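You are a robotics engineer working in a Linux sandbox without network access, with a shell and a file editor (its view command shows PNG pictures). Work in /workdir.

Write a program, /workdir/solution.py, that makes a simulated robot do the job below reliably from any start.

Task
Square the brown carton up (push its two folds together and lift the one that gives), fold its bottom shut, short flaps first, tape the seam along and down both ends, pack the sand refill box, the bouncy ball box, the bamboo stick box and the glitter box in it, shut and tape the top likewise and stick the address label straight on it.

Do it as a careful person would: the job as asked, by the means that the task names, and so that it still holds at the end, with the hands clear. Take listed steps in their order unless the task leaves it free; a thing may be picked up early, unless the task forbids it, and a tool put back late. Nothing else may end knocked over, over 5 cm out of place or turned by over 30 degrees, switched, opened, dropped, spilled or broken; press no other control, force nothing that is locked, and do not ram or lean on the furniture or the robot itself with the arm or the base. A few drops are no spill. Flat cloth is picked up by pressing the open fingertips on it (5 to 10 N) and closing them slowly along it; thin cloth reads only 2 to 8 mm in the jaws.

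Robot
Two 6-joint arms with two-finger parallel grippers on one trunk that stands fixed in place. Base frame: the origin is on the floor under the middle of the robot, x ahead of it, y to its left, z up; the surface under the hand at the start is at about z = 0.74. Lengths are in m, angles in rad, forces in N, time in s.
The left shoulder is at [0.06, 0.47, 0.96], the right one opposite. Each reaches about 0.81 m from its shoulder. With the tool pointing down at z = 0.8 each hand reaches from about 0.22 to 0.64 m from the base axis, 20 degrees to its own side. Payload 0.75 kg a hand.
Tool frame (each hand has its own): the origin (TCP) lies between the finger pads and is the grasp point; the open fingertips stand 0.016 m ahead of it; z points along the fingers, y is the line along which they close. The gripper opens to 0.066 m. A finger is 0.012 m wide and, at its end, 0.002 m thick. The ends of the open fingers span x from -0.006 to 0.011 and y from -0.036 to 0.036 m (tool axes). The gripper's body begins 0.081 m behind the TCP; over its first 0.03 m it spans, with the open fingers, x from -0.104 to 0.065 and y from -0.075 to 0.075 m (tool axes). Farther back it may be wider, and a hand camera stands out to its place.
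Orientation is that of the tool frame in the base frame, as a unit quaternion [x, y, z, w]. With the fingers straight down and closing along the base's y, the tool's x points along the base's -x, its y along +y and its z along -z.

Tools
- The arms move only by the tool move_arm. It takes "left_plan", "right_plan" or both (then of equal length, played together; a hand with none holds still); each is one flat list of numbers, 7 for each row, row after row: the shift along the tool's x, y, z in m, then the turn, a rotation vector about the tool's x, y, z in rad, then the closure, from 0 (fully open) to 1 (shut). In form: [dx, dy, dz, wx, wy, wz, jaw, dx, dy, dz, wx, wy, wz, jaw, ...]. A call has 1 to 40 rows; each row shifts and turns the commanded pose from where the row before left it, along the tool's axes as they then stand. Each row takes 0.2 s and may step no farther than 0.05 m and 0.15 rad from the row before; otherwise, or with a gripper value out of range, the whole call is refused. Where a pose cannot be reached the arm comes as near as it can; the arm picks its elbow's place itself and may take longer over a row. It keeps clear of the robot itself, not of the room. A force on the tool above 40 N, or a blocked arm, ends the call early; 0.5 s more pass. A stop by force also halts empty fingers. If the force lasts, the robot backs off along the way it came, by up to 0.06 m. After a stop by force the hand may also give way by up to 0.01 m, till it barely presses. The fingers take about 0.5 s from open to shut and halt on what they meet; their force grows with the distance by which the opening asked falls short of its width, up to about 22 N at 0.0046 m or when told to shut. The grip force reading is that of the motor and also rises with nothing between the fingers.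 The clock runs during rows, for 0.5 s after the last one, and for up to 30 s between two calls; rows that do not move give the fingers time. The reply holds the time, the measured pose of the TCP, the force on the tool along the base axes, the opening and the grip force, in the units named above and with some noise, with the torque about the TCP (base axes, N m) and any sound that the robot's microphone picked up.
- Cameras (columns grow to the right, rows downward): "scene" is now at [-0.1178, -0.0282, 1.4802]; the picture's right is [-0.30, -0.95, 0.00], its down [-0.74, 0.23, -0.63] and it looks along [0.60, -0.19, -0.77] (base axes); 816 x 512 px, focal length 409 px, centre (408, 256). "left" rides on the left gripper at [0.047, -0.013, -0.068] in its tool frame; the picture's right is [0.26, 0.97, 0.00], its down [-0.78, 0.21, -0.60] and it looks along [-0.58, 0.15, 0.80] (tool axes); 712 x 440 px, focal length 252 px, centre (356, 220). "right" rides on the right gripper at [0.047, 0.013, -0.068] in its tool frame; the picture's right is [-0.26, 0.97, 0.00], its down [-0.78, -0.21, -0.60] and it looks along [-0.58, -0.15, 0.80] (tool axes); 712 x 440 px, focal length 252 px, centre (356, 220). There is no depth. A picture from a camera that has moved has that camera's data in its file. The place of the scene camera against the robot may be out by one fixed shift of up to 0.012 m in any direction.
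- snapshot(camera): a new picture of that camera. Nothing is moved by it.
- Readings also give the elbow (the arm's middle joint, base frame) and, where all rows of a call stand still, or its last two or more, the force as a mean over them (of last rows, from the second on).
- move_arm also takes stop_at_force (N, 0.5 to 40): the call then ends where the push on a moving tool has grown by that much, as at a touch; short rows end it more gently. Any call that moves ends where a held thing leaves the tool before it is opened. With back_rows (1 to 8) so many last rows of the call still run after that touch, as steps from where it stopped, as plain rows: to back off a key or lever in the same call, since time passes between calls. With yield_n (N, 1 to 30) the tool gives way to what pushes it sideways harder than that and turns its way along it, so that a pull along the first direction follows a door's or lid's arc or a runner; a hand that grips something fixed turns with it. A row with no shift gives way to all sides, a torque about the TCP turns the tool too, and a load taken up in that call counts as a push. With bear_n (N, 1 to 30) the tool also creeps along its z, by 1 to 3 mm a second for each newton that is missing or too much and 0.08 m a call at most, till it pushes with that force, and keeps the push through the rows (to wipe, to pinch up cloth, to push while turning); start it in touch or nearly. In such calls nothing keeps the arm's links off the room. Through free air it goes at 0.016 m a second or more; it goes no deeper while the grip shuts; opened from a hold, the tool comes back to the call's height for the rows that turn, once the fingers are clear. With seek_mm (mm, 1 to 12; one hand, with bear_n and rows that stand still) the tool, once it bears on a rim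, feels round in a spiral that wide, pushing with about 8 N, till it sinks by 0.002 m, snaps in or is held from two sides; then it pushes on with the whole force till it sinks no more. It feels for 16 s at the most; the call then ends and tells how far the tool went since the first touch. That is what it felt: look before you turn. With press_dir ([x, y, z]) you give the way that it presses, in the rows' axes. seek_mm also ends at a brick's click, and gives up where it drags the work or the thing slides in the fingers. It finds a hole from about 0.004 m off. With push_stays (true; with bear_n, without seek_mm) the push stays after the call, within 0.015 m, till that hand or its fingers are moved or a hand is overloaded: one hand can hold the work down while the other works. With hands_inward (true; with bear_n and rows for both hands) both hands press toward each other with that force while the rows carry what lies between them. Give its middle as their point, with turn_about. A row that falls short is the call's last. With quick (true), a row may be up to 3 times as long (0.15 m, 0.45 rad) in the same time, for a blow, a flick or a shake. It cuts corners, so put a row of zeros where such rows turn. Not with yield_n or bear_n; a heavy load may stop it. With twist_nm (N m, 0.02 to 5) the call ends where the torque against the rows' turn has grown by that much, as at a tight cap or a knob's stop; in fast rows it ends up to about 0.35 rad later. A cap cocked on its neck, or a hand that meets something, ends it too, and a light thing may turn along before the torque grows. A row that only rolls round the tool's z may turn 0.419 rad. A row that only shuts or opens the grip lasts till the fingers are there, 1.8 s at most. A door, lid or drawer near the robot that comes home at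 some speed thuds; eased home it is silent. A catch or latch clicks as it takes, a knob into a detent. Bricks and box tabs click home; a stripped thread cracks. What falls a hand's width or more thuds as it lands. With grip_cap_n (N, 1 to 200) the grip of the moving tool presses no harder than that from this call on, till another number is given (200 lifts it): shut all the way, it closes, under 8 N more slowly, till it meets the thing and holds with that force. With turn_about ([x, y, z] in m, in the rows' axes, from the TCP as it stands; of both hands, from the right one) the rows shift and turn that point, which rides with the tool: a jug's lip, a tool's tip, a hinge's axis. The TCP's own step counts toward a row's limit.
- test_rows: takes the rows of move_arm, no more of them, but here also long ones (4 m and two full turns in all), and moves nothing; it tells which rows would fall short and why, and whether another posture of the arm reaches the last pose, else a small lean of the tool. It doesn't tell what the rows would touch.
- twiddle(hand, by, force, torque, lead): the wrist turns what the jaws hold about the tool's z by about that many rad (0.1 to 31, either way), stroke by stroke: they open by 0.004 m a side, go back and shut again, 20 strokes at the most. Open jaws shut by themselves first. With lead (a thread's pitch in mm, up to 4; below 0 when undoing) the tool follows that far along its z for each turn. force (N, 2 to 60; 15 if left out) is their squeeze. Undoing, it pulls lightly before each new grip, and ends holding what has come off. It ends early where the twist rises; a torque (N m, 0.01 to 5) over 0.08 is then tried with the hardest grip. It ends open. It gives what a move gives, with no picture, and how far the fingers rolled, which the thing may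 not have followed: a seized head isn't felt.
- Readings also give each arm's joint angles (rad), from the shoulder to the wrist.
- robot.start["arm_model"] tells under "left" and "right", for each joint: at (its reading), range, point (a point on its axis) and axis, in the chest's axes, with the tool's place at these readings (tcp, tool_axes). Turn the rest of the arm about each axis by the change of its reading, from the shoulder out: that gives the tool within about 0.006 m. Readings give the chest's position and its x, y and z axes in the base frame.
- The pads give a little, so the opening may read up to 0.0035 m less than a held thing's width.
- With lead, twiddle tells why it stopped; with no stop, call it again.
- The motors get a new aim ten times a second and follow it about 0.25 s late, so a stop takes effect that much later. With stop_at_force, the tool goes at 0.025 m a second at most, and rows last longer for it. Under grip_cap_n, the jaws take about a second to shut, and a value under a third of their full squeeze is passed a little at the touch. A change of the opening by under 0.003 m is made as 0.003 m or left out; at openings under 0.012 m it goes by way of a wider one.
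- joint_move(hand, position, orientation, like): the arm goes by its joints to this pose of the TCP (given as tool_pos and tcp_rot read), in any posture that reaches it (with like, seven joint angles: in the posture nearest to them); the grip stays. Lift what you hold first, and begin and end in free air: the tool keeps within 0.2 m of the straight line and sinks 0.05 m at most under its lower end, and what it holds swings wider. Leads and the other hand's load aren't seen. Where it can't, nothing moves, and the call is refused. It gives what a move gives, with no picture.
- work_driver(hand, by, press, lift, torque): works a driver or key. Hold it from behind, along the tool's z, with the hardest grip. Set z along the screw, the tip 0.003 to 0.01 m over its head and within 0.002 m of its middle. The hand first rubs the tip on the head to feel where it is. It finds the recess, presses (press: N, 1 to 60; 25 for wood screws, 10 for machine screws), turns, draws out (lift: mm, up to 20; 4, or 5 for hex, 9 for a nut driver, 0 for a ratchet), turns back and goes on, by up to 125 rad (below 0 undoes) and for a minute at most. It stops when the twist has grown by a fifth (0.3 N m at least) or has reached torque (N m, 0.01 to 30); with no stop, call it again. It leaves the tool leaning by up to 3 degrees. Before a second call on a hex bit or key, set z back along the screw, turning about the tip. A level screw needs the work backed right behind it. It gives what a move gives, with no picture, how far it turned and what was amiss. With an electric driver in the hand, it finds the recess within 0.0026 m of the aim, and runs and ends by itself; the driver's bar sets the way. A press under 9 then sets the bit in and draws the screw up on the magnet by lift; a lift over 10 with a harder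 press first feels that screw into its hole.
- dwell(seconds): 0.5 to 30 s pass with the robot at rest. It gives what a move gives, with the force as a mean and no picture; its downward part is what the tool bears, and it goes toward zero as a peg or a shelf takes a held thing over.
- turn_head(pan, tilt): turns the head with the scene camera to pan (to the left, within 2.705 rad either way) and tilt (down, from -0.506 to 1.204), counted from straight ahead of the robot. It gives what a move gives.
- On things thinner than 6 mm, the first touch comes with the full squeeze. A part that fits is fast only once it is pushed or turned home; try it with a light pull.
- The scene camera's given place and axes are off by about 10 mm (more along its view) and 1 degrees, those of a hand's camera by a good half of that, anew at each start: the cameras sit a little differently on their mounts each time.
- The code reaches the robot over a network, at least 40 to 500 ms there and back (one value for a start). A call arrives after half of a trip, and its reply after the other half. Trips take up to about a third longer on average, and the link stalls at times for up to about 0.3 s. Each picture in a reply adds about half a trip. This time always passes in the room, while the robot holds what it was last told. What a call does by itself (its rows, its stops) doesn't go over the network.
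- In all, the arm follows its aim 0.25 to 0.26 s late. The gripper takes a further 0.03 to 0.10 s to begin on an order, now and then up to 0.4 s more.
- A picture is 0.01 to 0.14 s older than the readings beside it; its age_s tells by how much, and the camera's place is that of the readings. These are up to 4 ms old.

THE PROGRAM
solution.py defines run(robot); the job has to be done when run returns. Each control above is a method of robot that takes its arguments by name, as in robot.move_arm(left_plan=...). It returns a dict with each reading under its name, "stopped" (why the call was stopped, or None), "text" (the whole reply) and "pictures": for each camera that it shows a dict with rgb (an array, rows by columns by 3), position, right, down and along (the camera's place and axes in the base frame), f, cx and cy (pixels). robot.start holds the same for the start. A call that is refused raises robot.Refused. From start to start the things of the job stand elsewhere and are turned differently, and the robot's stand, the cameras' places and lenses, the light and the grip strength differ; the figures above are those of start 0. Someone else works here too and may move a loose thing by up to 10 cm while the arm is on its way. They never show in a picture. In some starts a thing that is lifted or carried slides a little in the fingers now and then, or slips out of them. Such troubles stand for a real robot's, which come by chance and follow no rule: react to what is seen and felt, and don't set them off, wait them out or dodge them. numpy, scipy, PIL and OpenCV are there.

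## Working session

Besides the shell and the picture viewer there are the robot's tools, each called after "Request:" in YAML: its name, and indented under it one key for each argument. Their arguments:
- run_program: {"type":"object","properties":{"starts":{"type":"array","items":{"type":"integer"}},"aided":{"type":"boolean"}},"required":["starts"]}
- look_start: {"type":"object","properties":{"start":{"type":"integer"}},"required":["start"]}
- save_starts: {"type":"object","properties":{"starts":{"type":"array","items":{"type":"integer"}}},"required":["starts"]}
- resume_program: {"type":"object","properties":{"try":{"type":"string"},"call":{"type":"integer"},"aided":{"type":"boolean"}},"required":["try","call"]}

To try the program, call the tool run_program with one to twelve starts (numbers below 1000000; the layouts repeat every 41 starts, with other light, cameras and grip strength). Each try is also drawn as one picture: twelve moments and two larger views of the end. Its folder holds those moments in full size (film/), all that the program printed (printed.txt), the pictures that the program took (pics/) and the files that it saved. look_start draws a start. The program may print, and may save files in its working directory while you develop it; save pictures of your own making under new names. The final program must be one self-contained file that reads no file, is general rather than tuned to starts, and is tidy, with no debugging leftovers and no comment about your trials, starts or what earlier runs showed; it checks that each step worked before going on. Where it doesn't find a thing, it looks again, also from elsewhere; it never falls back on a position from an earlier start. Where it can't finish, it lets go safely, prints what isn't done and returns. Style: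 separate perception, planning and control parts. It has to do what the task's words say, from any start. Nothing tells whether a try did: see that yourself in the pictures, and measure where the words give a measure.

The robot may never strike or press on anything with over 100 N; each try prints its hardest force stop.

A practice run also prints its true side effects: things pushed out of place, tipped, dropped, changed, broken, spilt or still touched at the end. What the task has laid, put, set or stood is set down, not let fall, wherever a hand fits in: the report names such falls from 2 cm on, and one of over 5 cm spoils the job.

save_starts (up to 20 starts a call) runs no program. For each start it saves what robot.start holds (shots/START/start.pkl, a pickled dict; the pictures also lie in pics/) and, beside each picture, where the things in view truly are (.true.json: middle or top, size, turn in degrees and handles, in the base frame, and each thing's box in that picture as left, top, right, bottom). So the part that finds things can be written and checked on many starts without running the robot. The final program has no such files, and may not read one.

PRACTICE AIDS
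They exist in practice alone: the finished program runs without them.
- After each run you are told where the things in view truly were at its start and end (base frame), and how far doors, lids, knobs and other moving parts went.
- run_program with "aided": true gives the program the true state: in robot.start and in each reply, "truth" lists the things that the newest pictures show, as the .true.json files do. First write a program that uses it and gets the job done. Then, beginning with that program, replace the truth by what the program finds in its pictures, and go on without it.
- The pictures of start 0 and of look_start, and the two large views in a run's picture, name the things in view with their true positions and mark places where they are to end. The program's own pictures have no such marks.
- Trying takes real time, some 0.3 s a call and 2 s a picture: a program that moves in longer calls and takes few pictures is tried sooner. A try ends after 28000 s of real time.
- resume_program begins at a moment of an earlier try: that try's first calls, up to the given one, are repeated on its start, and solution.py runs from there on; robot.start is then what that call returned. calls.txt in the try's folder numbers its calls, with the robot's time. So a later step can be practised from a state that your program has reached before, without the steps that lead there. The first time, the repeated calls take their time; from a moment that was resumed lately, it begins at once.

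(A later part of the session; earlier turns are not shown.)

```bash
cd /workdir && sed -n 300,563p src/job.py
```

```text
            self.carry(partial(shearing, place=place, beyond=np.sign(off) * rad(25) + 0.8 * off, rows=25))
            self.room.carton = Carton(place)
            self.eyes.carton()

    def turn_over(self):
        merit, place = best_place(partial(packing_merit, self.room), places_round(PACKING_PLACE, ON_BOTTOM, (0.012, 0.02, 6)), 0.5)
        if merit <= 0:
            raise Trouble("there is no place at which to pack the carton")
        self.carry(partial(turning_over, place=place))
        self.room.carton = Carton(place, flaps=[[0] * 4, [90] * 4])
        if not near(self.eyes.carton().frame, place, 0.04, 0.3):
            raise Trouble("the carton does not stand")

    def set_for_shutting(self):
        self.slide_to(self.shutting_place(ON_BOTTOM), 0.02)

    def slide_to(self, place, height):
        self.carry(partial(sliding, place=place, height=height))
        self.room.carton.frame = place
        self.eyes.carton()

    # the flaps

    def spread_flaps(self):
        """Bend the long flaps outward, so that the hand fits between them."""
        rig = self.rig
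        for seconds in (6, 12, 20):
            rig.set_jaw("left", 0.04)
            rig.set_jaw("right", 0)
            carton = self.reach_runs(lambda c: spreading_runs(c.rim(), c.flaps[0, 3]))
            far, own, first = partial(spread_far, carton.rim()), partial(spread_near, carton.rim()), carton.flaps[0, 3]
            rig.go(left=backed(far(first), 0.05), right=own(30))
            rig.settle(*HANDS)
            rig.go(left=far(first), right=own(12), shift=0.015)
            rig.grip(left=0)
            shares = np.linspace(0, 1, 8)
            rig.go(left=[far(first - s * (53 + first)) for s in shares], right=[own(5 - 62 * s) for s in shares], shift=0.008)
            rig.wait(seconds)
            rig.go(left=[far(-42), far(-25), far(-25)], right=[lifted(own(a), -0.003) for a in (-42, -20, 35)], shift=0.015)
            rig.grip(left=0.03)
            rig.go(left=backed(far(-25), 0.07), right=lifted(own(35), 0.06))
            self.room.carton = self.room.carton.with_flaps(long=-22)
            if self.eyes.carton(flaps=LONG_FLAPS).flaps[0, LONG_FLAPS].max() < -13:
                return
        raise Trouble("the long flaps do not stay spread")

    def fold_short_flaps(self):
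        rig = self.rig
        rig.set_jaw("left", JAW_SPAN)
        rig.set_jaw("right", JAW_SPAN)
        angles = np.linspace(0, 145 if self.room.carton.frame[2, 3] > ON_BOTTOM + 0.03 else 128, 13)
        for _ in range(3):
            rim = self.reach_runs(lambda c: [[push_short(c.rim(), h, a) for a in (-28, *angles[::3])] for h in HANDS]).rim()
            rig.go(**{h: push_short(rim, h, -15) for h in HANDS})
            rig.settle(*HANDS)
            rig.go(**{h: [push_short(rim, h, a) for a in angles] for h in HANDS}, shift=0.008)
            rig.wait(5)
            rig.go(**{h: [push_short(rim, h, a) for a in (110, 85, 60)] + [lifted(push_short(rim, h, 20), 0.04)] for h in HANDS})
            self.room.carton = self.room.carton.with_flaps(short=70)
            if self.eyes.carton(flaps=SHORT_FLAPS).flaps[0, SHORT_FLAPS].min() > 55:
                return
        raise Trouble("the short flaps do not stay down")

    def fold_long_flaps(self):
        rig = self.rig
        rig.set_jaw("left", JAW_SPAN)
        rig.set_jaw("right", JAW_SPAN)

        def options(carton):
            rim, (_, near_angle, _, far_angle) = carton.rim(), carton.flaps[0]
            far, clear = partial(pinch_far, rim), press_short(rim, 35, -0.05)
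            return {"left": [(None, [backed(clear, 0.07), clear, press_short(rim, 106), far(far_angle), far(25), far(68),
                                     backed(far(55), 0.06)])],
                    "right": [(yaw, [lifted(hold_shorts(rim, yaw, 50), 0.055), hold_shorts(rim, yaw, 104)]
                               + [push_near(rim, yaw, a) for a in (near_angle - 25, 98)]) for yaw in (-14, 14, 0, -25, 25)]}

        carton, keys = self.reach_carton(options)
        rim, (_, near_angle, _, far_angle) = carton.rim(), carton.flaps[0]
        far, own, hold = partial(pinch_far, rim), partial(push_near, rim, keys["right"]), partial(hold_shorts, rim, keys["right"])
        rig.go(left=press_short(rim, 35, -0.05), right=hold(45))
        rig.settle(*HANDS)
        rig.go(left=[press_short(rim, 60, -0.044), press_short(rim, 85), press_short(rim, 106)], shift=0.008)
        rig.go(right=[hold(a) for a in (60, 75, 90, 104)], shift=0.008)
        rig.go(left=[press_short(rim, 70), far(far_angle)], shift=0.012)
        rig.grip(left=0)
        rig.go(left=[far(a) for a in np.linspace(far_angle, 38, 6)], shift=0.008)
        above = lifted(hold(104), 0.11)
        rig.go(right=above)
        rig.set_jaw("right", 0)
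        rig.go(left=[far(50), far(60), far(70)], right=[above, lifted(own(near_angle - 25), 0.05), own(near_angle - 25)])
        rig.go(right=[own(a) for a in np.linspace(near_angle, 98, 8)], shift=0.01)
        rig.wait(3)
        rig.go(left=far(52))
        rig.grip(left=0.03)
        rig.go(left=backed(far(50), 0.06))
        rig.go(right=[own(70), own(40), lifted(own(10), 0.02)], shift=0.02)
        self.room.carton = carton.with_flaps(short=84, long=45)
        if self.eyes.carton(flaps=LONG_FLAPS).flaps[0, LONG_FLAPS].min() < 28:
            raise Trouble("the long flaps do not stay down")

    # taping

    def take_gun(self):
        rig, room = self.rig, self.room
        rig.set_jaw("right", JAW_SPAN)
        for _ in range(4):
            planned = room.gun
            grip = planned @ GUN_GRIP
            self.reach(("gun", "table"), right=[(None, [backed(grip, 0.06), grip, lifted(grip, 0.035)])])
            if near(self.eyes.gun(), planned):
                break
        grip = room.gun @ GUN_GRIP
        self.gun_home = room.gun if self.gun_home is None else self.gun_home
        rig.go(right=backed(grip, 0.04))
        rig.settle("right")
        rig.go(right=grip, shift=0.015)
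        rig.settle("right")
        rig.grip(right=0)
        rig.go(right=lifted(grip, 0.035), shift=0.015)
        room.gun = None
        self.gun_grip = self.eyes.grip_on_gun(GUN_GRIP)
        rig.arms["right"].load = balls_in_hand(self.gun_grip, GUN_BALLS)

    def put_gun_back(self):
        rig, put = self.rig, self.gun_home @ self.gun_grip
        self.reach(("table",), stay=True, right=[(None, [lifted(put, 0.035), put, backed(put, 0.06)])])
        rig.go(right=lifted(put, 0.015))
        rig.go(right=lifted(put, 0.001), shift=0.005)
        rig.grip(right=0.05)
        rig.go(right=backed(put, 0.06))
        rig.arms["right"].load, self.room.gun = None, self.gun_home

    def tape(self):
        rig = self.rig
        self.take_gun()
        rig.set_jaw("left", JAW_SPAN)
        rim = self.reach_runs(lambda c: ([hold_longs(c.rim(), 0.085), hold_longs(c.rim(), 0)],
                                         [gun_at(c.rim(), *key) @ self.gun_grip for key in TAPE_KEYS]), ("carton", "table")).rim()
        rig.go(left=[hold_longs(rim, 0.06, y=-0.006), hold_longs(rim, 0.03, y=-0.004)], shift=0.01)
        rig.set_jaw("left", 0.05)
        rig.go(left=hold_longs(rim, -0.008), shift=0.006)
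        gun = Taping(rig, rim, self.gun_grip)
        gun.up_first_wall()
        gun.onto_top()
        rig.go(left=hold_longs(rim, 0.05, 0.12))
        rig.set_jaw("left", 0)
        self.room.carton = self.room.carton.with_flaps(90, 90)
        self.reach(("carton",), stay=True, left=[(None, [hold_beside_seam(rim, 0.04), hold_beside_seam(rim, 0)])])
        rig.go(left=hold_beside_seam(rim, -0.011), shift=0.01)
        gun.along_top()
        gun.down_last_wall()
        gun.tear_off()
        rig.go(left=hold_beside_seam(rim, 0.08))
        self.put_gun_back()
        if self.eyes.carton(flaps=LONG_FLAPS).flaps[0, LONG_FLAPS].min() < 80:
            raise Trouble("the tape does not hold")

    # the label

    def label(self):
        rig, room = self.rig, self.room
        if labelling_merit(room, room.carton.frame) < 0.4:
            self.slide_to(best_place(partial(labelling_merit, room), places_round(LABELLING_PLACE, ON_BOTTOM, (0.02, 0.02, 10)))[1], 0.02)
        rig.set_jaw("left", 0.03)
        rig.set_jaw("right", 0.054)
        yaw, pitch, flip = self.reach(("feeder",), left=peeling_options(room, room.carton.rim()))["left"]
        run = peeling_run(self.eyes.label(), yaw, pitch, flip)
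        rig.go(left=run[1])
        rig.settle("left")
        rig.go(left=run[2], shift=0.007)
        rig.grip(left=0)
        rig.go(left=run[3:], shift=0.012)
        rig.arms["left"].load = np.array([[0, 0, 0.06, 0.04], [0, -0.03 * flip, 0.09, 0.04]])
        rim = self.reach_runs(lambda c: (laying_run(c.rim(), yaw, flip), [dab(c.rim(), -0.09, 0.06), dab(c.rim(), -0.03, 0)])).rim()
        rig.arms["left"].load = None
        run = laying_run(rim, yaw, flip)
        rig.go(left=run[0])
        rig.settle(*HANDS)
        rig.go(left=run[1:], shift=0.006)
        rig.go(right=[dab(rim, -0.03, 0.02), dab(rim, -0.03, -0.004)], shift=0.012)
        rig.grip(left=0.013)
        rig.go(left=[shifted(run[-1], rim[:3, :3] @ (0.025, 0, 0.002)), backed(run[-1], 0.1)], shift=0.01)
        rig.go(right=[dab(rim, x, z) for x in (-0.03, -0.005, 0.02, 0.04, 0.058, -0.042) for z in (0.012, -0.006, -0.006, 0.012)], shift=0.02)
        rig.go(right=dab(rim, -0.05, 0.07))
        self.eyes.carton()


class Taping:
    """Rolls the held gun over the seam. Places are the roller's x and z in the rim frame, and the gun's pitch."""

    def __init__(self, rig, rim, grip):
        self.rig, self.rim, self.grip = rig, rim, grip
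        self.roller = apply(inv(grip), ROLLER)
        self.key, self.trim, self.shift = vec(*TAPE_KEYS[0], 0, 0), vec(0, 0, 0.007), 0.0
        self.brace = rig.arms["left"].aim
        rig.heard("rip")

    def where(self):
        return apply(inv(self.rim) @ self.rig.pose("right"), self.roller) - self.shift * EX

    def roll(self, *keys, step=0.006):
        """Move through keys (x, z, pitch, force along x, force along z); True if more tape was laid."""
        rig, keys, run = self.rig, [self.key] + [vec(*key) for key in keys], []
        for a, b in zip(keys, keys[1:]):
            n = int(max(1, np.ceil(np.abs((b - a) / (step, step, 5, 2.5, 2.5)).max())))
            run += [a + (b - a) * (i + 1) / n for i in range(n)]
        self.key, rim = keys[-1], self.rim @ pose(self.trim + self.shift * EX)
        way = rig.solve("right", [gun_at(rim, *key[:3]) @ self.grip for key in run])
        forces = [rim[:3, :3] @ (key[3], 0, key[4]) for key in run]
        rig.play(right=[pushing("right", q, self.roller, force) for q, force in zip(way, forces)],
                 left=[pushing("left", self.brace, (0, 0, TIP), -0.7 * force * (1, 1, 0)) for force in forces])
        x, z, _, force_x, force_z = self.key
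        free = vec(force_x == 0, 1, force_z == 0)
        self.trim = np.clip(self.trim - 0.6 * free * (self.where() - (x, 0, z)), -0.018, 0.018)
        return rig.heard("rip")

    def up_first_wall(self):
        self.roll((-0.15, -0.04, -55, 0, 0), (-0.13, TAPE_DOWN, -55, 0, 0), step=0.012)
        for push in (5, 7.5, 10, 12.5, 15):
            if self.roll((-ON_WALL, TAPE_DOWN, -55, push, 0)):
                break
        else:
            raise Trouble("the tape does not stick")
        self.roll((-ON_WALL, -0.04, -55, push + 1.5, 0), (-ON_WALL, -0.024, -55, push + 1.5, 0))
        self.roll((-ON_WALL, -0.004, -52, push + 1.5, 0))
        self.shift = np.clip(self.where()[0] + ON_WALL - 0.002, -0.01, 0.015)

    def onto_top(self):
        self.roll((-ON_WALL, 0.007, -38, 4, 0), (-0.109, 0.019, -18, 1, 0), (-0.1, ON_TOP + 0.005, -10, 0, 0))
        for x in (-0.088, -0.078, -0.066):
            self.roll((x, ON_TOP + 0.005, -3, 0, 0))
            if self.where()[0] > -0.096:
                self.roll((x + 0.004, ON_TOP, 0, 1, -3), (x + 0.014, ON_TOP, 1, 1, -6.5), (-0.05, ON_TOP, 2, 0, -6.5))
                if self.where()[2] > ON_TOP - 0.01:
                    return
            self.roll((self.where()[0] - 0.003, 0.032, -3, 0, 0))
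        raise Trouble("the tape gun does not get onto the top")

    def along_top(self):
        self.brace = self.rig.arms["left"].aim
        for x, pitch in ((0.0, 8), (0.05, 15), (0.093, 24)):
            self.roll((x, ON_TOP, pitch, 0, -6.5), step=0.008)

    def down_last_wall(self):
        self.roll((0.103, ON_TOP, 38, 0, -2), (0.116, 0.014, 53, 0, 0), (0.128, 0.004, 62, 0, 0), (0.128, -0.008, 62, 0, 0))
        for push in (8, 12):
            laid = [self.roll((ON_WALL, z, 62, -push, 0)) for z in (-0.008, -0.028, TAPE_DOWN)]
            if any(laid[1:]):
                return
            self.roll((0.128, TAPE_DOWN, 62, 0, 0), (0.128, -0.008, 62, 0, 0))

    def tear_off(self):
        self.roll((0.13, self.key[1], 45, 0, 0), (0.14, self.key[1], 32, 0, 0), (0.16, 0, 30, 0, 0), (0.17, 0.08, 30, 0, 0), step=0.012)


def run(robot):
    job = Job(robot)
    todo = job.steps()
    for i, (name, step) in enumerate(todo):
        try:
            step()
        except (Trouble, robot.Refused) as why:
            print(f"Stopped, because {why}. Not done: {', '.join(name for name, _ in todo[i:])}.")
            return
```

```bash
cd /workdir && cat src/plan.py src/ctl.py
```

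```text
# -------------------------------------------------- planning: ways of the arms

HAND_BALLS = np.array(
    [[0, s * y, z, r] for s in (1, -1) for y, z, r in ((0.033, 0.012, 0.004), (0.04, -0.03, 0.018), (0.055, -0.10, 0.024))]
    + [[0, 0, 0.012, 0.004], [0, 0, -0.105, 0.03], [0, 0, -0.15, 0.036], [0, 0, -0.2, 0.042],
       [0.05, 0, -0.08, 0.018], [-0.05, 0, -0.105, 0.022], [-0.082, 0, -0.11, 0.028]])
FINGERTIPS, HAND_BODY = [0, 3, 6], [2, 5, 7, 8, 9, 10, 11, 12]
SINGULAR = 0.22
STIFFNESS = vec(200, 200, 300, 60, 60, 20)


def arm_balls(hand, q, load=None):
    """Balls (x, y, z, radius) that cover the hand, what it holds, and the forearm."""
    T, elbow, wrist, _ = chain(hand, q)
    own = HAND_BALLS if load is None else np.vstack([HAND_BALLS, load])
    forearm = [[*(wrist + (elbow - wrist) * s), 0.04] for s in (0.25, 0.5, 0.75, 1)]
    return np.vstack([np.column_stack([apply(T, own[:, :3]), own[:, 3]]), forearm])


def distances(balls, blocks):
    """The distance of each ball from the nearest obstacle."""
    local = balls[:, :3] @ blocks[:, :3, :3].transpose(0, 2, 1) + blocks[:, None, :3, 3]
    out = np.abs(local) - blocks[:, None, 3, :3]
    return (np.linalg.norm(np.maximum(out, 0), axis=2) + np.minimum(out.max(axis=2), 0)).min(axis=0) - balls[:, 3]


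def clearance(points, blocks):
    points = np.reshape(points, (-1, 3))
    return distances(np.column_stack([points, np.zeros(len(points))]), blocks).min()


def separation(a, b):
    return (np.linalg.norm(a[:, None, :3] - b[None, :, :3], axis=2) - a[:, None, 3] - b[None, :, 3]).min()


def ease(way):
    """How well postures keep from the joints' ends, the straight wrist and the stretched elbow: 1 is ample."""
    q = np.atleast_2d(way)
    return min((q - JOINT_LOW).min() / 0.2, (JOINT_HIGH - q).min() / 0.2, (np.abs(q[:, 4]).min() - 0.15) / 0.2,
               (q[:, 2].min() - 0.5) / 0.5)


def follow(hand, poses, q):
    """Joint angles along a close run of poses, beginning at q; None if the arm cannot follow."""
    way = [q]
    for T in poses:
        q = inverse(hand, T, way[-1])
        if q is None or np.abs(q - way[-1]).max() > 0.8 or q[4] * way[-1][4] < 0:
            return None
        way.append(q)
    return way


def rate(hand, poses, blocks):
    """Merit (1 is ample, 0 is just possible) and first joint angles of each posture that can follow the poses."""
    if not all(postures(hand, T) for T in poses):
        return []
    run, found = through(poses, 0.04, 0.16), []
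    for q in postures(hand, poses[0]):
        way = follow(hand, run, q)
        if way is not None:
            balls = np.array([arm_balls(hand, q) for q in way])
            balls[:, FINGERTIPS, 3] -= 0.012
            over_table = (balls[:, HAND_BODY, 2] - balls[:, HAND_BODY, 3]).min() - TABLE
            found.append((min(ease(way), distances(balls.reshape(-1, 4), blocks).min() / 0.02, over_table / 0.012, 1.0), way[0]))
    return found


def choose(hand, options, blocks, near=None):
    """The best of the options (key, poses), listed by preference, as (merit, key, first joint angles)."""
    best, best_worth = (-np.inf, None, None), -np.inf
    for i, (key, poses) in enumerate(options):
        handicap = 0.5 * i / max(len(options), 8)
        if 1 - handicap <= best_worth:
            break
        for merit, q in rate(hand, poses, blocks):
            detour = 0 if near is None else 0.02 * np.abs(q - near).sum() + 0.1 * (q[4] * near[4] < 0)
            worth = merit - handicap - detour - (merit <= 0)
            if worth > best_worth:
                best, best_worth = (merit, key, q), worth
    return best


def between(corners, step=0.07):
    """Joint angles along straight lines in joint space."""
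    return [corners[0]] + [a + (b - a) * s for a, b in zip(corners, corners[1:])
                           for s in np.linspace(0, 1, 2 + int(np.abs(b - a).max() / step))[1:]]


def free_way(hand, start, goal, blocks, other, load=None, wanted=0.025):
    """Corners of a joint path that keeps clear of the obstacles and of the other arm's balls."""
    def room(q):
        balls = arm_balls(hand, q, load)
        return min(distances(balls, blocks).min(), separation(balls, other) - 0.01)

    def raised(q, by):
        return np.clip(q + by * vec(0, -1, 0.25, 0, 0, 0), JOINT_LOW + 0.05, JOINT_HIGH - 0.05)

    def risen(q, by):
        if by == 0:
            return q
        way = follow(hand, steps(forward(hand, q), shifted(forward(hand, q), by * EZ)), q)
        return way[-1] if way and ease(way[-1]) > 0 else raised(q, 2.2 * by)

    ends = room(start), room(goal)
    best = (-np.inf, None)
    for a, b, c in sorted(product((0, 0.06, 0.14), (0, 0.06, 0.14), (0, 0.3, 0.7)), key=lambda k: np.dot(k, (1, 1, 0.4))):
        first, last = risen(start, a), risen(goal, b)
        middle = [raised((first + last) / 2, c)]
        if start[4] * goal[4] < 0:
            middle = [np.r_[middle[0][:4], (SINGULAR + 0.05) * np.sign(q[4]), middle[0][5]] for q in (start, goal)]
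        corners = [start, first, *middle, last, goal]
        way = np.array(between(corners))
        moved = [np.abs(way - q).max(axis=1) for q in (start, goal)]
        needed = np.minimum(wanted, np.minimum(ends[0] + 0.04 * moved[0], ends[1] + 0.04 * moved[1]) - 0.004)
        spare = min(room(q) - n for q, n in zip(way, needed))
        best = max(best, (spare, corners), key=lambda k: k[0])
        if spare >= 0:
            break
    if best[0] < -0.02:
        raise Trouble(f"there is no free way for the {hand} arm")
    return best[1]


def pushing(hand, q, point, force):
    """The aim with which a point of the tool, held up at posture q, pushes with a force."""
    T, elbow, wrist, joint_axes = chain(hand, q)
    levers = apply(T, point) - np.array([SHOULDER[hand]] * 2 + [elbow] + [wrist] * 3)
    return q + np.cross(joint_axes, levers) @ force / STIFFNESS


# ----------------------------------------------------------------- control

ROW_SHIFT, ROW_TURN, ROWS_PER_CALL = 0.048, 0.145, 40


def read_pose(reading, hand):
    return pose(reading[hand + "_tool_pos"], Rotation.from_quat(reading[hand + "_tcp_rot"]).as_matrix())


class Arm:
    """One arm: its calibration, and the lead that its commands need to make up for joint friction."""

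    def __init__(self, hand, reading):
        self.hand = hand
        self.offset = np.zeros(6)
        self.command = read_pose(reading, hand)
        self.aim = joints_of(reading, hand)
        self.side = np.zeros(6)
        self.bias = np.zeros(6)
        self.load = None
        self.jaw = 0.0 if reading[hand + "_opening"] > 0.06 else 1.0

    def lag(self, q, side):
        """Reading minus command of each joint when it has last moved to the given side."""
        T, elbow, wrist, _ = chain(self.hand, q)
        out = rot_z(q[0])[:, 0]
        moment = 9.81 * out @ (0.775 * elbow + 1.125 * wrist + 0.07 * T[:3, 2] - 1.9 * SHOULDER[self.hand])
        rising = vec(-3.5, -18 + 1.2 * moment, -10, -1, 0, -4)
        falling = vec(2.5, 4.3 * moment - 1, 4.5, 7, 9, 3.5)
        return 0.0005 * ((1 + side) * rising + (1 - side) * falling) + self.bias

    def lead(self, q):
        """The pose to command so that the joints truly come to q."""
        self.side = np.clip(self.side + (q - self.aim) / 0.002, -1, 1)
        self.aim = q
        return forward(self.hand, q - self.offset - self.lag(q, self.side))


class Rig:
    """Both arms, moved by true poses in the base frame."""

    def __init__(self, robot):
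        self.robot = robot
        self.reading = robot.start if "left_tool_pos" in robot.start else robot.dwell(seconds=0.5)
        self.arms = {h: Arm(h, self.reading) for h in HANDS}
        self.sounds = ""

    def joints(self, hand):
        return joints_of(self.reading, hand) + self.arms[hand].offset

    def pose(self, hand):
        """Where the tool truly is."""
        q = joints_of(self.reading, hand)
        return read_pose(self.reading, hand) @ inv(forward(hand, q)) @ forward(hand, self.joints(hand))

    def aim(self, hand):
        """Where the tool was last sent."""
        return forward(hand, self.arms[hand].aim)

    def force(self, hand):
        return np.array(self.reading[hand + "_force"])

    def opening(self, hand):
        return self.reading[hand + "_opening"]

    def heard(self, sound):
        """Whether the sound was heard since this was last asked."""
        found, self.sounds = sound in self.sounds, ""
        return found

    def wait(self, seconds):
        self.reading = self.robot.dwell(seconds=seconds)

    def set_offset(self, hand, offset):
        arm = self.arms[hand]
        arm.aim, arm.offset = arm.aim + offset - arm.offset, np.array(offset)

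    def solve(self, hand, poses):
        """Joint angles along a run of poses."""
        q, out = self.arms[hand].aim, []
        for T in poses:
            q = inverse(hand, T, q, margin=0.0)
            if q is None:
                raise Trouble(f"the {hand} hand cannot reach {np.round(T[:3, 3], 2)}")
            out.append(q)
        return out

    def sweep(self, hand, *goals):
        """Joint angles along straight lines in joint space through the goals."""
        q, out = self.arms[hand].aim, []
        for goal in goals:
            if np.abs(goal - q).max() < 1e-4 and out:
                continue
            fine = [forward(hand, q + (goal - q) * s) for s in np.linspace(0, 1, 13)]
            widest = np.max([gap(A, B) for A, B in zip(fine, fine[1:])], axis=0) * 12
            n = int(np.ceil(max(widest[0] / 0.042, widest[1] / 0.135, np.abs(goal - q).max() / 0.2, 1)))
            out += [q + (goal - q) * (i + 1) / n for i in range(n)]
            q = goal
        return out

    def play(self, left=None, right=None, **options):
        """Run joint paths, both together. Returns why the run was stopped, or None."""
        paths = {h: list(p) for h, p in zip(HANDS, (left, right)) if p is not None}
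        n = max(map(len, paths.values()))
        last, rows = {h: self.arms[h].command for h in paths}, []
        for i in range(n):
            goal = {h: self.arms[h].lead(p[min(i, len(p) - 1)]) for h, p in paths.items()}
            parts = max(len(steps(last[h], goal[h], ROW_SHIFT, ROW_TURN)) for h in paths)
            rows += [{h: blend(last[h], goal[h], (k + 1) / parts) for h in paths} for k in range(parts)]
            last = goal
        for i in range(0, len(rows), ROWS_PER_CALL):
            stopped = self._call(rows[i:i + ROWS_PER_CALL], options)
            if stopped:
                return stopped
        return None

    def _call(self, rows, options):
        plans, began = {}, {h: self.arms[h].command for h in rows[0]}
        for hand in began:
            arm, plan = self.arms[hand], []
            for row in rows:
                step = inv(arm.command) @ row[hand]
                plan += [*step[:3, 3], *turn_of(step[:3, :3]), arm.jaw]
                arm.command = row[hand]
            plans[hand + "_plan"] = [float(v) for v in plan]
        self.reading = self.robot.move_arm(**plans, **options)
        self.sounds += "".join(line for line in self.reading["text"].splitlines() if "heard" in line)
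        stopped = self.reading["stopped"]
        behind = np.max([gap(read_pose(self.reading, h), self.arms[h].command) for h in began], axis=0)
        if not stopped and (behind[0] > 0.07 or behind[1] > 0.25):
            stopped = "the arm fell short"
        if stopped:
            for hand in began:
                self._resume(hand, [began[hand]] + [row[hand] for row in rows], "row's line" in stopped)
        return stopped

    def _resume(self, hand, way, on_the_way):
        """Take up the command where a stop has left it."""
        arm, at = self.arms[hand], read_pose(self.reading, hand)
        arm.command = at
        if on_the_way:
            fine = [blend(A, B, s) for A, B in zip(way, way[1:]) for s in np.linspace(0, 1, 11)]
            arm.command = min(fine, key=lambda T: np.dot(gap(T, at), (1, 0.05)))
        arm.aim, arm.side = self.joints(hand), np.zeros(6)

    def go(self, left=None, right=None, shift=0.03, angle=0.12, **options):
        """Move in straight lines to a pose, or through a list of poses; both hands keep in step."""
        runs = {h: [self.aim(h)] + (T if isinstance(T, list) else [T]) for h, T in zip(HANDS, (left, right)) if T is not None}
        poses = {h: [] for h in runs}
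        for i in range(1, min(map(len, runs.values()))):
            n = max(len(steps(run[i - 1], run[i], shift, angle)) for run in runs.values())
            for h, run in runs.items():
                poses[h] += [blend(run[i - 1], run[i], (k + 1) / n) for k in range(n)]
        return self.play(**{h: self.solve(h, run) for h, run in poses.items()}, **options)

    def travel(self, blocks, left=None, right=None):
        """Take the arms to the given joint angles by ways that keep clear of the obstacles and of each other."""
        now, failure = {h: self.arms[h].aim for h in HANDS}, None
        goals = {h: q for h, q in zip(HANDS, (left, right)) if q is not None and np.abs(q - now[h]).max() > 1e-3}
        for order in (list(goals), list(goals)[::-1]):
            stand, ways = dict(now), {}
            try:
                for hand in order:
                    other = HANDS[hand == "left"]
                    ways[hand] = free_way(hand, now[hand], goals[hand], blocks,
                                          arm_balls(other, stand[other], self.arms[other].load), self.arms[hand].load)
                    stand[hand] = goals[hand]
                break
            except Trouble as why:
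                ways, failure = None, why
        if ways is None:
            raise failure
        if len(ways) == 2 and all(now[h][4] * goals[h][4] > 0 for h in HANDS):
            paths = {h: self.sweep(h, *ways[h][1:]) for h in HANDS}
            together = [[arm_balls(h, paths[h][min(i, len(paths[h]) - 1)], self.arms[h].load) for h in HANDS]
                        for i in range(max(map(len, paths.values())))]
            if min(separation(*pair) for pair in together) > min(0.03, separation(*together[-1]) - 0.005):
                return self._unhindered(self.play(**paths))
        for hand, corners in ways.items():
            if corners[0][4] * corners[-1][4] < 0:
                self._unhindered(self.play(**{hand: self.sweep(hand, *corners[1:3])}))
                self.jump(hand, corners[3])
                corners = corners[3:]
            self._unhindered(self.play(**{hand: self.sweep(hand, *corners[1:])}))

    @staticmethod
    def _unhindered(stopped):
        if stopped:
            raise Trouble("an arm was stopped on its way")

    def begin(self, blocks, work_blocks, options, goals):
        """Choose each hand's best option (key, poses), travel to its first pose and return the keys.

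        `goals` holds joint angles for a hand that has no options.
        """
        keys, goals = {}, dict(goals)
        for hand, own in options.items():
            merit, keys[hand], goals[hand] = choose(hand, own, work_blocks, self.arms[hand].aim)
            if merit <= -0.25:
                raise Trouble(f"the {hand} hand cannot work at {np.round(own[0][1][-1][:3, 3], 2)}")
        self.travel(blocks, **goals)
        return keys

    def press(self, hand, poses, point, force):
        """Follow a close run of poses while a point of the tool pushes with a force, or with one for each pose."""
        forces = np.broadcast_to(force, (len(poses), 3))
        return self.play(**{hand: [pushing(hand, q, point, f) for q, f in zip(self.solve(hand, poses), forces)]})

    def jump(self, hand, q):
        """Let the robot take the arm by its joints to q, also into another posture."""
        arm = self.arms[hand]
        before, T = (arm.aim, arm.side), arm.lead(q)
        like = np.insert((q - arm.offset) * JOINT_SIGN[hand], 2, 0.0)
        try:
            self.reading = self.robot.joint_move(hand=hand, position=T[:3, 3].tolist(), like=like.tolist(),
                                                 orientation=Rotation.from_matrix(T[:3, :3]).as_quat().tolist())
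        except self.robot.Refused as why:
            arm.aim, arm.side = before
            raise Trouble(f"the {hand} arm cannot change its posture: {why}")
        arm.command = T

    def settle(self, *hands, within=0.0015, tries=2):
        """In free air, bring the hands onto their aims and learn what the joints lag."""
        for _ in range(tries):
            paths = {}
            for hand in hands:
                arm, q = self.arms[hand], self.joints(hand)
                if np.dot(gap(self.pose(hand), self.aim(hand)), (1, 0.05)) > within:
                    miss = arm.aim - q
                    arm.bias = np.clip(arm.bias - 0.7 * miss * (np.abs(arm.side) > 0.9), -0.012, 0.012)
                    arm.side = np.where(np.abs(miss) > 0.0015, np.sign(miss), arm.side)
                    paths[hand] = [arm.aim]
            if not paths:
                return
            self.play(**paths)

    def grip(self, left=None, right=None, **options):
        """Set the fingers' opening in m and wait for them."""
        paths = {}
        for hand, width in zip(HANDS, (left, right)):
            if width is not None:
                self.set_jaw(hand, width)
                paths[hand] = [self.arms[hand].aim] * 2
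        return self.play(**paths, **options)

    def set_jaw(self, hand, width):
        """Set the fingers' opening in m for the next move."""
        self.arms[hand].jaw = float(np.clip(1 - width / JAW_SPAN, 0, 1))
```

```bash
cd /workdir && cat src/ways.py
```

```text
# ------------------------------------------------ planning: poses of the hands

PARKING = [level(x, y, STAND, 0) for x, y in product((-0.017, 0.081), (-0.055, 0.035))]
STACKS = [(SAND, 1), (BALL, -1), (BAMBOO, 1), (GLITTER, -1)]
WALL = LONG + BOARD
OVER_BENT, ASTRIDE = 133, 0.03
SQUEEZING_PLACE, SHUTTING_PLACE = level(0.385, -0.08, TABLE, 0), level(0.39, -0.11, TABLE, rad(133))
PACKING_PLACE, LABELLING_PLACE = level(0.38, -0.085, TABLE, rad(105)), level(0.37, -0.16, TABLE, rad(125))
EDGE_ENDS = [np.arange(8) ^ bit for bit in (1, 2, 4)]


def aside(q):
    """A posture out of the way and out of the picture, with the wrist much as it is at q."""
    return vec(0, -0.45, 2.15, q[3], np.sign(q[4]) * np.clip(abs(q[4]), 0.5, 1.3), q[5])


def at(p, R, point=(0, 0, TIP)):
    """The tool pose that puts a point of the tool, by default between the fingertips, at p."""
    return pose(np.asarray(p, float) - R @ point, R)


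def leaning(toward, tilt, camera):
    """Axes of a tool that points down but for a lean, with its camera facing a given way."""
    z = -EZ * np.cos(rad(tilt)) - unit(toward) * np.sin(rad(tilt))
    return axes(z, cross(z, camera))


def lifted(T, by):
    return shifted(T, by * EZ)


def backed(T, by):
    return T @ pose((0, 0, -by))


def best_merit(hand, poses, blocks):
    return max((merit for merit, _ in rate(hand, poses, blocks)), default=-1.0)


def survey_postures(hand, middle, blocks, q, count=6):
    """Postures, as unlike as can be, from which the hand's camera looks at its side of the things."""
    found, target = [], vec(middle[0], max(middle[1] + 0.07, 0) if hand == "left" else middle[1] - 0.03, TABLE)
    for azimuth, tilt, roll in product(rad(np.arange(0, 360, 45)), (12, 35, 52), rad(np.arange(0, 360, 40))):
        T = at(target, leaning(rot_z(azimuth) @ EX, tilt, rot_z(roll) @ EX), (-0.06, 0, 0.19))
        found += [p for p in postures(hand, T) if p[4] * q[4] > 0 and ease(p) > 0.7 and np.abs(p[[3, 5]]).max() < 2
                  and distances(arm_balls(hand, p), blocks).min() > 0.04]
    chosen, way = [], [q]
    for _ in range(min(count, len(found))):
        chosen.append(max(found, key=lambda p: min(np.linalg.norm((p - c) * (2, 2, 2, 1, 1.5, 0.6)) for c in chosen or [q])))
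    while chosen:
        way.append(chosen.pop(int(np.argmin([np.abs(c - way[-1]).max() for c in chosen]))))
    return way[1:]


def balls_in_hand(held, balls):
    return np.column_stack([apply(inv(held), balls[:, :3]), balls[:, 3]])


def box_balls(box):
    return np.array([[x * box.size[0] / 4, 0, 0, 0.022] for x in (-1, 1)])


def box_grips(box, leans, rolls=(0,)):
    """Grips across a box's width: the tool's pose on the lying box, and on the box once the pads have aligned it."""
    spot = vec(0, 0, box.size[2] / 2 - 0.018)
    for roll, lean, half in product(rolls, leans, (0, np.pi)):
        R = leaning(EX, lean, EX)
        yield at(spot, rot_z(half) @ rot_x(rad(roll)) @ R), at(spot, R)


def plan_transfer(box, hands, grips, spots, pick_blocks, place_blocks):
    """The best way to take a box to one of the spots, as (merit, hand, grip, held, spot)."""
    best, best_worth = None, -np.inf
    for i, ((grip, held), hand) in enumerate(product(grips, hands)):
        if 1 - 0.02 * i <= best_worth:
            break
        taken = box.frame @ grip
        merit = best_merit(hand, [lifted(taken, 0.07), taken], pick_blocks)
        for spot in spots:
            if merit - 0.02 * i > best_worth:
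                put = lifted(spot, box.size[2] / 2) @ held
                both = min(merit, best_merit(hand, [lifted(put, 0.08), put], place_blocks))
                if both - 0.02 * i > best_worth:
                    best, best_worth = (both, hand, grip, held, spot), both - 0.02 * i
    return best


def nudge_runs(box, shift):
    """Options for pressing shut fingers on a box and sliding it."""
    top = apply(box.frame, (0, 0, box.size[2] / 2))
    for tilt, azimuth, camera in product((30, 50, 10), rad((180, 135, 225)), (1, -1)):
        toward = rot_z(azimuth) @ EX
        first = at(top, leaning(toward, tilt, -camera * toward))
        yield [first] + steps(first, shifted(first, shift), 0.01), [backed(first, 0.04), first, shifted(first, shift)]


def nudge_merit(room, name, grips, spots, shift):
    """How well a box can be slid by `shift` and then be taken."""
    box = room.boxes[name]
    way = [Box(shifted(box.frame, s * shift), box.size) for s in np.linspace(0.25, 1, 6)]
    outline = np.vstack([(b.corners() + b.corners()[k] * s) / (1 + s) for b in way for k in EDGE_ENDS for s in (0, 1)])
    merit = min(clearance(outline, room.blocks(name, "table")) / 0.005, room.inside_table(way[-1].corners()) / 0.01)
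    if merit > 0:
        merit = min(merit, plan_transfer(way[-1], HANDS, grips, spots, room.blocks(name, "table"), room.blocks(name))[0])
    return merit


def flat_outline(ground):
    s = np.linspace(-1, 1, 15)[:, None]
    rim = np.vstack([sign * e + s * f for sign in (1, -1) for e, f in ((EX, EY), (EY, EX))])
    return apply(ground, rim * (HIGH + FLAP, LONG + WIDE + BOARD, 0) + (0, -WIDE, 0.005))


def drag_runs(way):
    """Options for pressing open fingers on the flat carton and sliding it along a close run of places."""
    for tilt, toward, yaw in product((0, 25), (1, -1), (0, np.pi, np.pi / 2, -np.pi / 2)):
        if tilt or toward > 0:
            press = at((0, -0.09, 2 * BOARD), rot_z(yaw) @ leaning(toward * EX, tilt, EX))
            run = [ground @ press for ground in way]
            yield run, [lifted(run[0], 0.05), *run[::3], run[-1], lifted(run[-1], 0.05)]


def poke(ground, hand, y, z, tilt=17):
    """Open fingertips against a fold of the lying carton."""
    out = SIDE[hand] * EY
    if hand == "left":
        return ground @ at((0, y + 0.0115, z), leaning(out, tilt, out), (0.006, 0, TIP))
    return ground @ at((0, y, z), leaning(out, tilt, out), (-0.006, 0, TIP))


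def bend(ground, skew, out=0.0):
    """The right hand at the upper right fold of the lying carton, opened by `skew` degrees."""
    s = rad(skew)
    return poke(ground, "right", -WALL - 2 * WIDE * np.cos(s) - out, 2 * WIDE * np.sin(s) - 0.0105)


def squeeze_runs(ground):
    left, right = partial(poke, ground, "left"), partial(poke, ground, "right")
    return ([left(0.113, 0.06), left(0.111, 0), left(0.1, 0, 40), left(0.13, 0.03, 35)],
            [right(-0.26, 0.06), right(-0.256, 0.005), right(-0.21, 0.005), bend(ground, 40), bend(ground, 80)])


def straddle(ground, flip, skew):
    """The right hand astride the upper right fold: one fingertip on the top wall, the other on the end wall."""
    s, tilt = rad(skew), np.interp(skew, (90, OVER_BENT), (40, 22))
    depth = ASTRIDE * np.sin(rad(tilt)) - BOARD
    lower = vec(0, -WALL - 2 * WIDE * np.cos(s) + depth * min(1 / np.tan(s), np.tan(rad(tilt))), BOARD + 2 * WIDE * np.sin(s) - depth)
    return ground @ at(lower + ASTRIDE / 2 * rot_x(rad(tilt)) @ EY, leaning(-EY, tilt, flip * EX))


def stop_at_fold(ground, out, z):
    return poke(ground, "left", WALL + out, z, 42)


def bending_options(ground, skew):
    def own(flip):
        return [backed(straddle(ground, flip, skew), 0.04)] + [straddle(ground, flip, s) for s in (skew, 60, 92, OVER_BENT)]

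    return {"left": [(None, [stop_at_fold(ground, *spot) for spot in ((0.01, 0.04), (0, 0.003), (0.05, 0.03), (0.13, 0.07))])],
            "right": [(flip, own(flip)) for flip in (1, -1)]}


def carton_room(carton, blocks):
    corners = carton.panels()
    return clearance([corners + s * (corners[:, k] - corners) for s in (0.25, 0.5, 0.75, 1) for k in EDGE_ENDS], blocks)


def squeeze_merit(room, ground):
    """How well the flat carton can be squared up and stood up where it lies."""
    blocks, outline = room.blocks("carton", "table"), flat_outline(ground)
    merit = min(clearance(outline, blocks) / 0.015, 2 + room.inside_table(outline) / 0.03)
    for skew in (35, 65, 92, 110, OVER_BENT):
        if merit > 0:
            merit = min(merit, carton_room(Carton.lying_on(ground, rad(skew)), blocks) / 0.015)
    for hand, run in zip(HANDS, squeeze_runs(ground)):
        if merit > 0:
            merit = min(merit, best_merit(hand, run, blocks), choose(hand, bending_options(ground, 30)[hand], blocks)[0])
    if merit > 0.25:
        for hand, options in standing_up(Carton.lying_on(ground, np.pi / 2), SHUTTING_PLACE).items():
            merit = min(merit, 0.2 + choose(hand, options, blocks)[0])
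    return merit


def best_place(merit_of, places, enough=0.7):
    """The first of the places that is good enough, or else the best."""
    best = (-np.inf, None)
    for place in places:
        best = max(best, (merit_of(place), place), key=lambda k: k[0])
        if best[0] >= enough:
            break
    return best


def places_round(place, z, spans):
    """Level frames at height z round a preferred one, the nearest first."""
    grid = sorted(product((0, 1, -1, 2, -2), repeat=3), key=lambda k: np.dot(k, k))
    return [level(place[0, 3] + i * spans[0], place[1, 3] + j * spans[1], z, yaw_of(place) + rad(k * spans[2])) for i, j, k in grid]


def drag_way(room, start, goal):
    """Places through which the flat carton passes the other things with the most room."""
    blocks = room.blocks("carton", "table")

    def room_along(grounds):
        return min(clearance(flat_outline(ground), blocks) for ground in through(grounds, 0.02, 0.1))

    ways = [[start, goal]]
    for s, dx, dy in product((0.5, 0.15, 0.85), (0, -0.03, -0.06), (0, 0.04, -0.04, 0.08)):
        ways.append([start, shifted(pose(blend(start, goal, 0.5)[:3, 3], blend(start, goal, s)[:3, :3]), (dx, dy, 0)), goal])
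    enough = min(0.01, clearance(flat_outline(start), blocks) - 0.002)
    return best_place(room_along, ways, enough)[1]


class Clamp:
    """One hand's part in carrying the carton between open fingertips on its end walls.

    The way lists (carton, share of the way that is done). `roll` turns the hand about the carton's length, away from
    its +z end, and `leans` tilt it toward that side, from the start to the end.
    """

    SQUEEZE = {"left": 0.005, "right": 0.014}

    def __init__(self, hand, way, height, roll, flip, *leans):
        up = rot_x(rad(roll)) @ EZ

        def hold(carton, share, out):
            b, s = rad(np.interp(share, np.linspace(0, 1, len(leans)), leans)), SIDE[hand]
            wall = carton.frame @ pose((s * LONG, 0, height), rot_z(carton.skew - np.pi / 2))
            R = axes(-s * EX * np.cos(b) - up * np.sin(b), flip * cross(EX, up))
            return wall @ at((s * (BOARD + max(out, 0) + 0.006 * abs(np.sin(b))), 0, 0), R), s * min(out, 0) * carton.frame[:3, 0]

        self.before = [shifted(*hold(*way[0], out)) for out in (0.032, 0.012)]
        self.run = [shifted(*hold(*stage, -self.SQUEEZE[hand])) for stage in way]
        self.after = [shifted(*hold(*way[-1], out)) for out in (0.012, 0.035)]

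    def option(self):
        return self, [self.before[0], *self.run[::2], self.after[1]]


def clamps(way, height, left, right):
    """Each hand's options for a carry; `left` and `right` list (roll, flip, leans)."""
    return {hand: [Clamp(hand, way, height, *kind).option() for kind in kinds] for hand, kinds in zip(HANDS, (left, right))}


def staged(frames, skews):
    """A close run through four frames, each with the share that is done of the way from the second to the third."""
    rise, cross_over, sink = (steps(A, B, 0.02, 0.08) for A, B in zip(frames, frames[1:]))
    way = ([(T, 0) for T in frames[:1] + rise] + [(T, (i + 1) / len(cross_over)) for i, T in enumerate(cross_over)]
           + [(T, 1) for T in sink])
    return [(Carton(T, np.interp(share, (0, 1), skews)), share) for T, share in way]


def standing_up(carton, place):
    frame, goal = carton.frame, level(*place[:2, 3], ON_FLAPS + 0.001, yaw_of(place))
    way = staged([frame, lifted(frame, ON_FLAPS + 0.031 - frame[2, 3]), lifted(goal, 0.03), goal], (carton.skew, np.pi / 2))
    return clamps(way, 0, [(50, 1, 26, 24, 40), (50, 1, 46, 46, 52), (230, 1, -28, -20, -46)],
                  [(-50, 1, -40, 40, 40), (-50, 1, -52, 40, 40), (130, 1, 46, -8, -32)])


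def turning_over(carton, place):
    depth = 0.033
    first, last = carton.frame @ pose((0, 0, -depth)), level(*place[:2, 3], ON_BOTTOM + depth + 0.002, yaw_of(place))
    way = []
    for s in np.linspace(0, 1, 45):
        share = np.clip((s - 0.15) / 0.7, 0, 1)
        axis = blend(first, last, share)
        axis[2, 3] = np.interp(s, (0, 0.15, 0.4, 0.6, 0.85, 1),
                               (first[2, 3], first[2, 3] + 0.04, 0.905, 0.905, last[2, 3] + 0.04, last[2, 3]))
        way.append((Carton(axis @ pose(R=rot_x(-np.pi * np.clip((s - 0.1) / 0.8, 0, 1))) @ pose((0, 0, depth))), share))
    return clamps(way, -depth, [(0, 1, 34, 6, -28), (0, 1, 34, 30, -38), (0, 1, 46, 14, -32)], [(0, 1, 46, 38, -24), (0, 1, 40, 25, -30)])


LEVEL_CLAMPS = [(0, flip, lean) for lean, flip in product((45, 35, 55), (1, -1))]


def sliding(carton, place, height):
    frame, goal = carton.frame, level(*place[:2, 3], carton.frame[2, 3], yaw_of(place))
    way = staged([frame, lifted(frame, 0.003), lifted(goal, 0.003), goal], (carton.skew, np.pi / 2))
    return clamps(way, height, LEVEL_CLAMPS, LEVEL_CLAMPS)


def shearing(carton, place, beyond, rows):
    """Skew the standing carton beyond square, keep it so for some rows, and set it square at the place."""
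    def at_skew(frame, skew):
        return Carton(lifted(frame, 0.003) @ pose(R=rot_z(-0.6 * (skew - np.pi / 2))), skew)

    bent = at_skew(place, np.pi / 2 + beyond)
    keys = [carton, Carton(lifted(carton.frame, 0.003), carton.skew), bent, at_skew(place, np.pi / 2), Carton(place)]
    way = [carton]
    for a, b in zip(keys, keys[1:]):
        n = max(len(steps(a.frame, b.frame, 0.02, 0.08)), int(np.ceil(abs(b.skew - a.skew) / 0.1)))
        way += [Carton(blend(a.frame, b.frame, s), a.skew + s * (b.skew - a.skew)) for s in np.arange(1, n + 1) / n]
        way += [b] * rows * (b is bent)
    return clamps([(stage, 0) for stage in way], 0, LEVEL_CLAMPS, LEVEL_CLAMPS)


def on_flap(out, half, drop, angle, radius, off):
    """A point beside a flap folded by `angle`: `radius` from its hinge and `off` outside it (rim frame)."""
    f = rad(angle)
    return out * (half - radius * np.sin(f) + off * np.cos(f)) + EZ * (radius * np.cos(f) + off * np.sin(f) - drop)


def push_short(rim, hand, angle):
    out = SIDE[hand] * EX
    radius = np.interp(angle, (0, 50, 90, 110), (0.047, 0.04, 0.034, 0.03))
    return rim @ at(on_flap(out, LONG, BOARD, angle, radius, 0.0075), leaning(out, 35, -out))


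def hold_shorts(rim, yaw, angle):
    """The right hand with one open fingertip on its short flap and the other over the far one."""
    p = on_flap(-EX, LONG, BOARD, angle, 0.06, 0.002) + 0.04 * EY
    return rim @ at(p, leaning(EY, 3, rot_z(rad(yaw)) @ -EY), (0, 0.035, TIP))


def press_short(rim, angle, y=-0.04):
    """The left hand, open round the far long flap, with its inner fingertip on its short flap."""
    return rim @ at(on_flap(EX, LONG, BOARD, angle, 0.038, 0.009) + (y - 0.033) * EY, leaning(EX, 65, EX))


def on_far_hinge(rim, angle):
    return rim @ pose((0, -WIDE - BOARD / 2, 0), rot_x(-rad(angle)))


def pinch_far(rim, angle):
    """The left hand on the near end of the far long flap."""
    return on_far_hinge(rim, angle) @ pose((0.078, 0, 0.047), leaning(EX, 68, EX))


def push_near(rim, yaw, angle):
    """The right hand on the outside of the near long flap."""
    p = on_flap(EY, WIDE + BOARD / 2, 0, angle, 0.055 - 0.0001 * angle, 0.008) - 0.02 * EX
    return rim @ at(p, leaning((-0.8, 1, 0), 36, rot_z(rad(yaw)) @ -EY))


def spread_far(rim, angle):
    """The left hand on the upper edge of the far long flap."""
    return on_far_hinge(rim, angle) @ at((0.03, 0, 0.049), leaning(EX, 55, EX))


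def spread_near(rim, angle):
    """The right hand's shut fingers on the inside of the near long flap."""
    p = on_flap(EY, WIDE + BOARD / 2, 0, angle, 0.052, -0.005) + (-0.035, 0.00028 * max(0, -angle), 0)
    return rim @ at(p, leaning((-1, -0.7, 0), 38, EX))


def spreading_runs(rim, far_angle=0):
    far, own = partial(spread_far, rim), partial(spread_near, rim)
    return ([backed(far(far_angle), 0.07), far(far_angle), far(-53), backed(far(-25), 0.07)],
            [lifted(own(35), 0.06), own(35), own(-60)])


def hold_longs(rim, z, x=0.06, y=0.0):
    return rim @ at((x, y, z), leaning(EX, 66, EX))


def hold_beside_seam(rim, z):
    toward = vec(0.5, -1, 0)
    return rim @ at((0.016, -0.054, z), leaning(toward, 52, -toward))


TAPE_DOWN, ON_WALL, ON_TOP = -0.047, WALL + ROLLER_RADIUS, BOARD / 2 + ROLLER_RADIUS
TAPE_KEYS = [(-0.15, -0.03, -55), (-ON_WALL, TAPE_DOWN, -55), (-ON_WALL, 0.012, -52), (-0.09, ON_TOP, 0), (0.02, ON_TOP, 10),
             (0.095, ON_TOP, 22), (0.128, 0.012, 62), (ON_WALL, TAPE_DOWN, 62), (0.15, TAPE_DOWN, 40), (0.17, 0.08, 30)]


def gun_at(rim, x, z, pitch, y=0.0):
    """The gun's frame with its roller at (x, y, z) over the seam, tipped along the seam by `pitch`."""
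    c, s = np.cos(rad(pitch)), np.sin(rad(pitch))
    ahead, side = -EZ * c - EX * s, EZ * s - EX * c
    return rim @ at((x, y, z), np.column_stack([ahead, side, cross(ahead, side)]), ROLLER)


def standing_merit(room, place, runs):
    """How well the carton stands at a place, and the hands can make the runs (hand, poses) there."""
    blocks, corners = room.blocks("carton", "gun"), apply(place, CORNERS * (WALL, WIDE + BOARD, HIGH))
    merit = min(1.7 + room.inside_table(corners) / 0.03, clearance(corners, room.blocks("carton", "table")) / 0.02)
    for hand, poses in runs:
        if merit > 0:
            merit = min(merit, best_merit(hand, poses, blocks))
    return merit


def shutting_merit(room, place):
    rim = lifted(place, HIGH)
    runs = [("right", [gun_at(rim, *key) @ GUN_GRIP for key in TAPE_KEYS]),
            ("left", [hold_beside_seam(rim, 0)]), ("left", [hold_longs(rim, 0)]),
            ("left", [press_short(rim, 35), press_short(rim, 106)] + [pinch_far(rim, angle) for angle in (-25, 25, 68)])]
    runs += [(hand, [push_short(rim, hand, angle) for angle in (-25, 60, 125)]) for hand in HANDS]
    return standing_merit(room, place, runs)


def packing_merit(room, place):
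    rim = lifted(place, HIGH)
    merit = standing_merit(room, place, list(zip(HANDS, spreading_runs(rim))))
    if merit > 0:
        for hand, options in turning_over(room.carton, place).items():
            merit = min(merit, choose(hand, options, room.blocks("carton"))[0])
    return merit


def pinching(yaw, pitch, flip):
    """Axes of a tool that points along x, but for its yaw and its pitch, with one finger over the other."""
    return rot_z(rad(yaw)) @ axes((np.cos(rad(pitch)), 0, -np.sin(rad(pitch))), flip * EZ)


def peeling_run(feeder, yaw, pitch, flip):
    """From before the label's overhanging end, onto it, and away with it."""
    keys = ((-0.035, 0.012), (-0.015, 0), (0.013, 0), (-0.02, 0.015), (-0.07, 0.05), (-0.09, 0.11))
    return [feeder @ at((x - LABEL_HALF[0], 0, z), pinching(yaw, pitch, flip)) for x, z in keys]


def laying_run(rim, yaw, flip):
    """The hand that lays the label along the seam, its free end first."""
    keys = ((0.03, 0.12, 15), (0.03, 0.07, 15), (0.042, 0.04, 22), (0.05, 0.02, 30), (0.053, 0.009, 35))
    return [rim @ at((x, 0, z), pinching(180 + yaw, pitch, flip)) for x, z, pitch in keys]


LABEL_PINCHES = list(product((0, -20, 20, -40, -55), (25, 32), (1, -1)))


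def peeling_options(room, rim):
    blocks = room.blocks("carton")
    return [(kind, peeling_run(room.feeder, *kind)) for kind in LABEL_PINCHES
            if best_merit("left", laying_run(rim, kind[0], kind[2]), blocks) > 0.25]


def labelling_merit(room, place):
    merit = standing_merit(room, place, [("right", [dab(lifted(place, HIGH), x, 0) for x in (-0.09, 0.06)])])
    if merit > 0:
        blocks = np.vstack([room.blocks("carton", "feeder"), [Carton(place, flaps=np.full((2, 4), 90)).block()]])
        merit = min(merit, choose("left", peeling_options(room, lifted(place, HIGH)), blocks)[0])
    return merit


def dab(rim, x, z):
    return rim @ at((x, 0, z), leaning(-EX, 25, EX))
```

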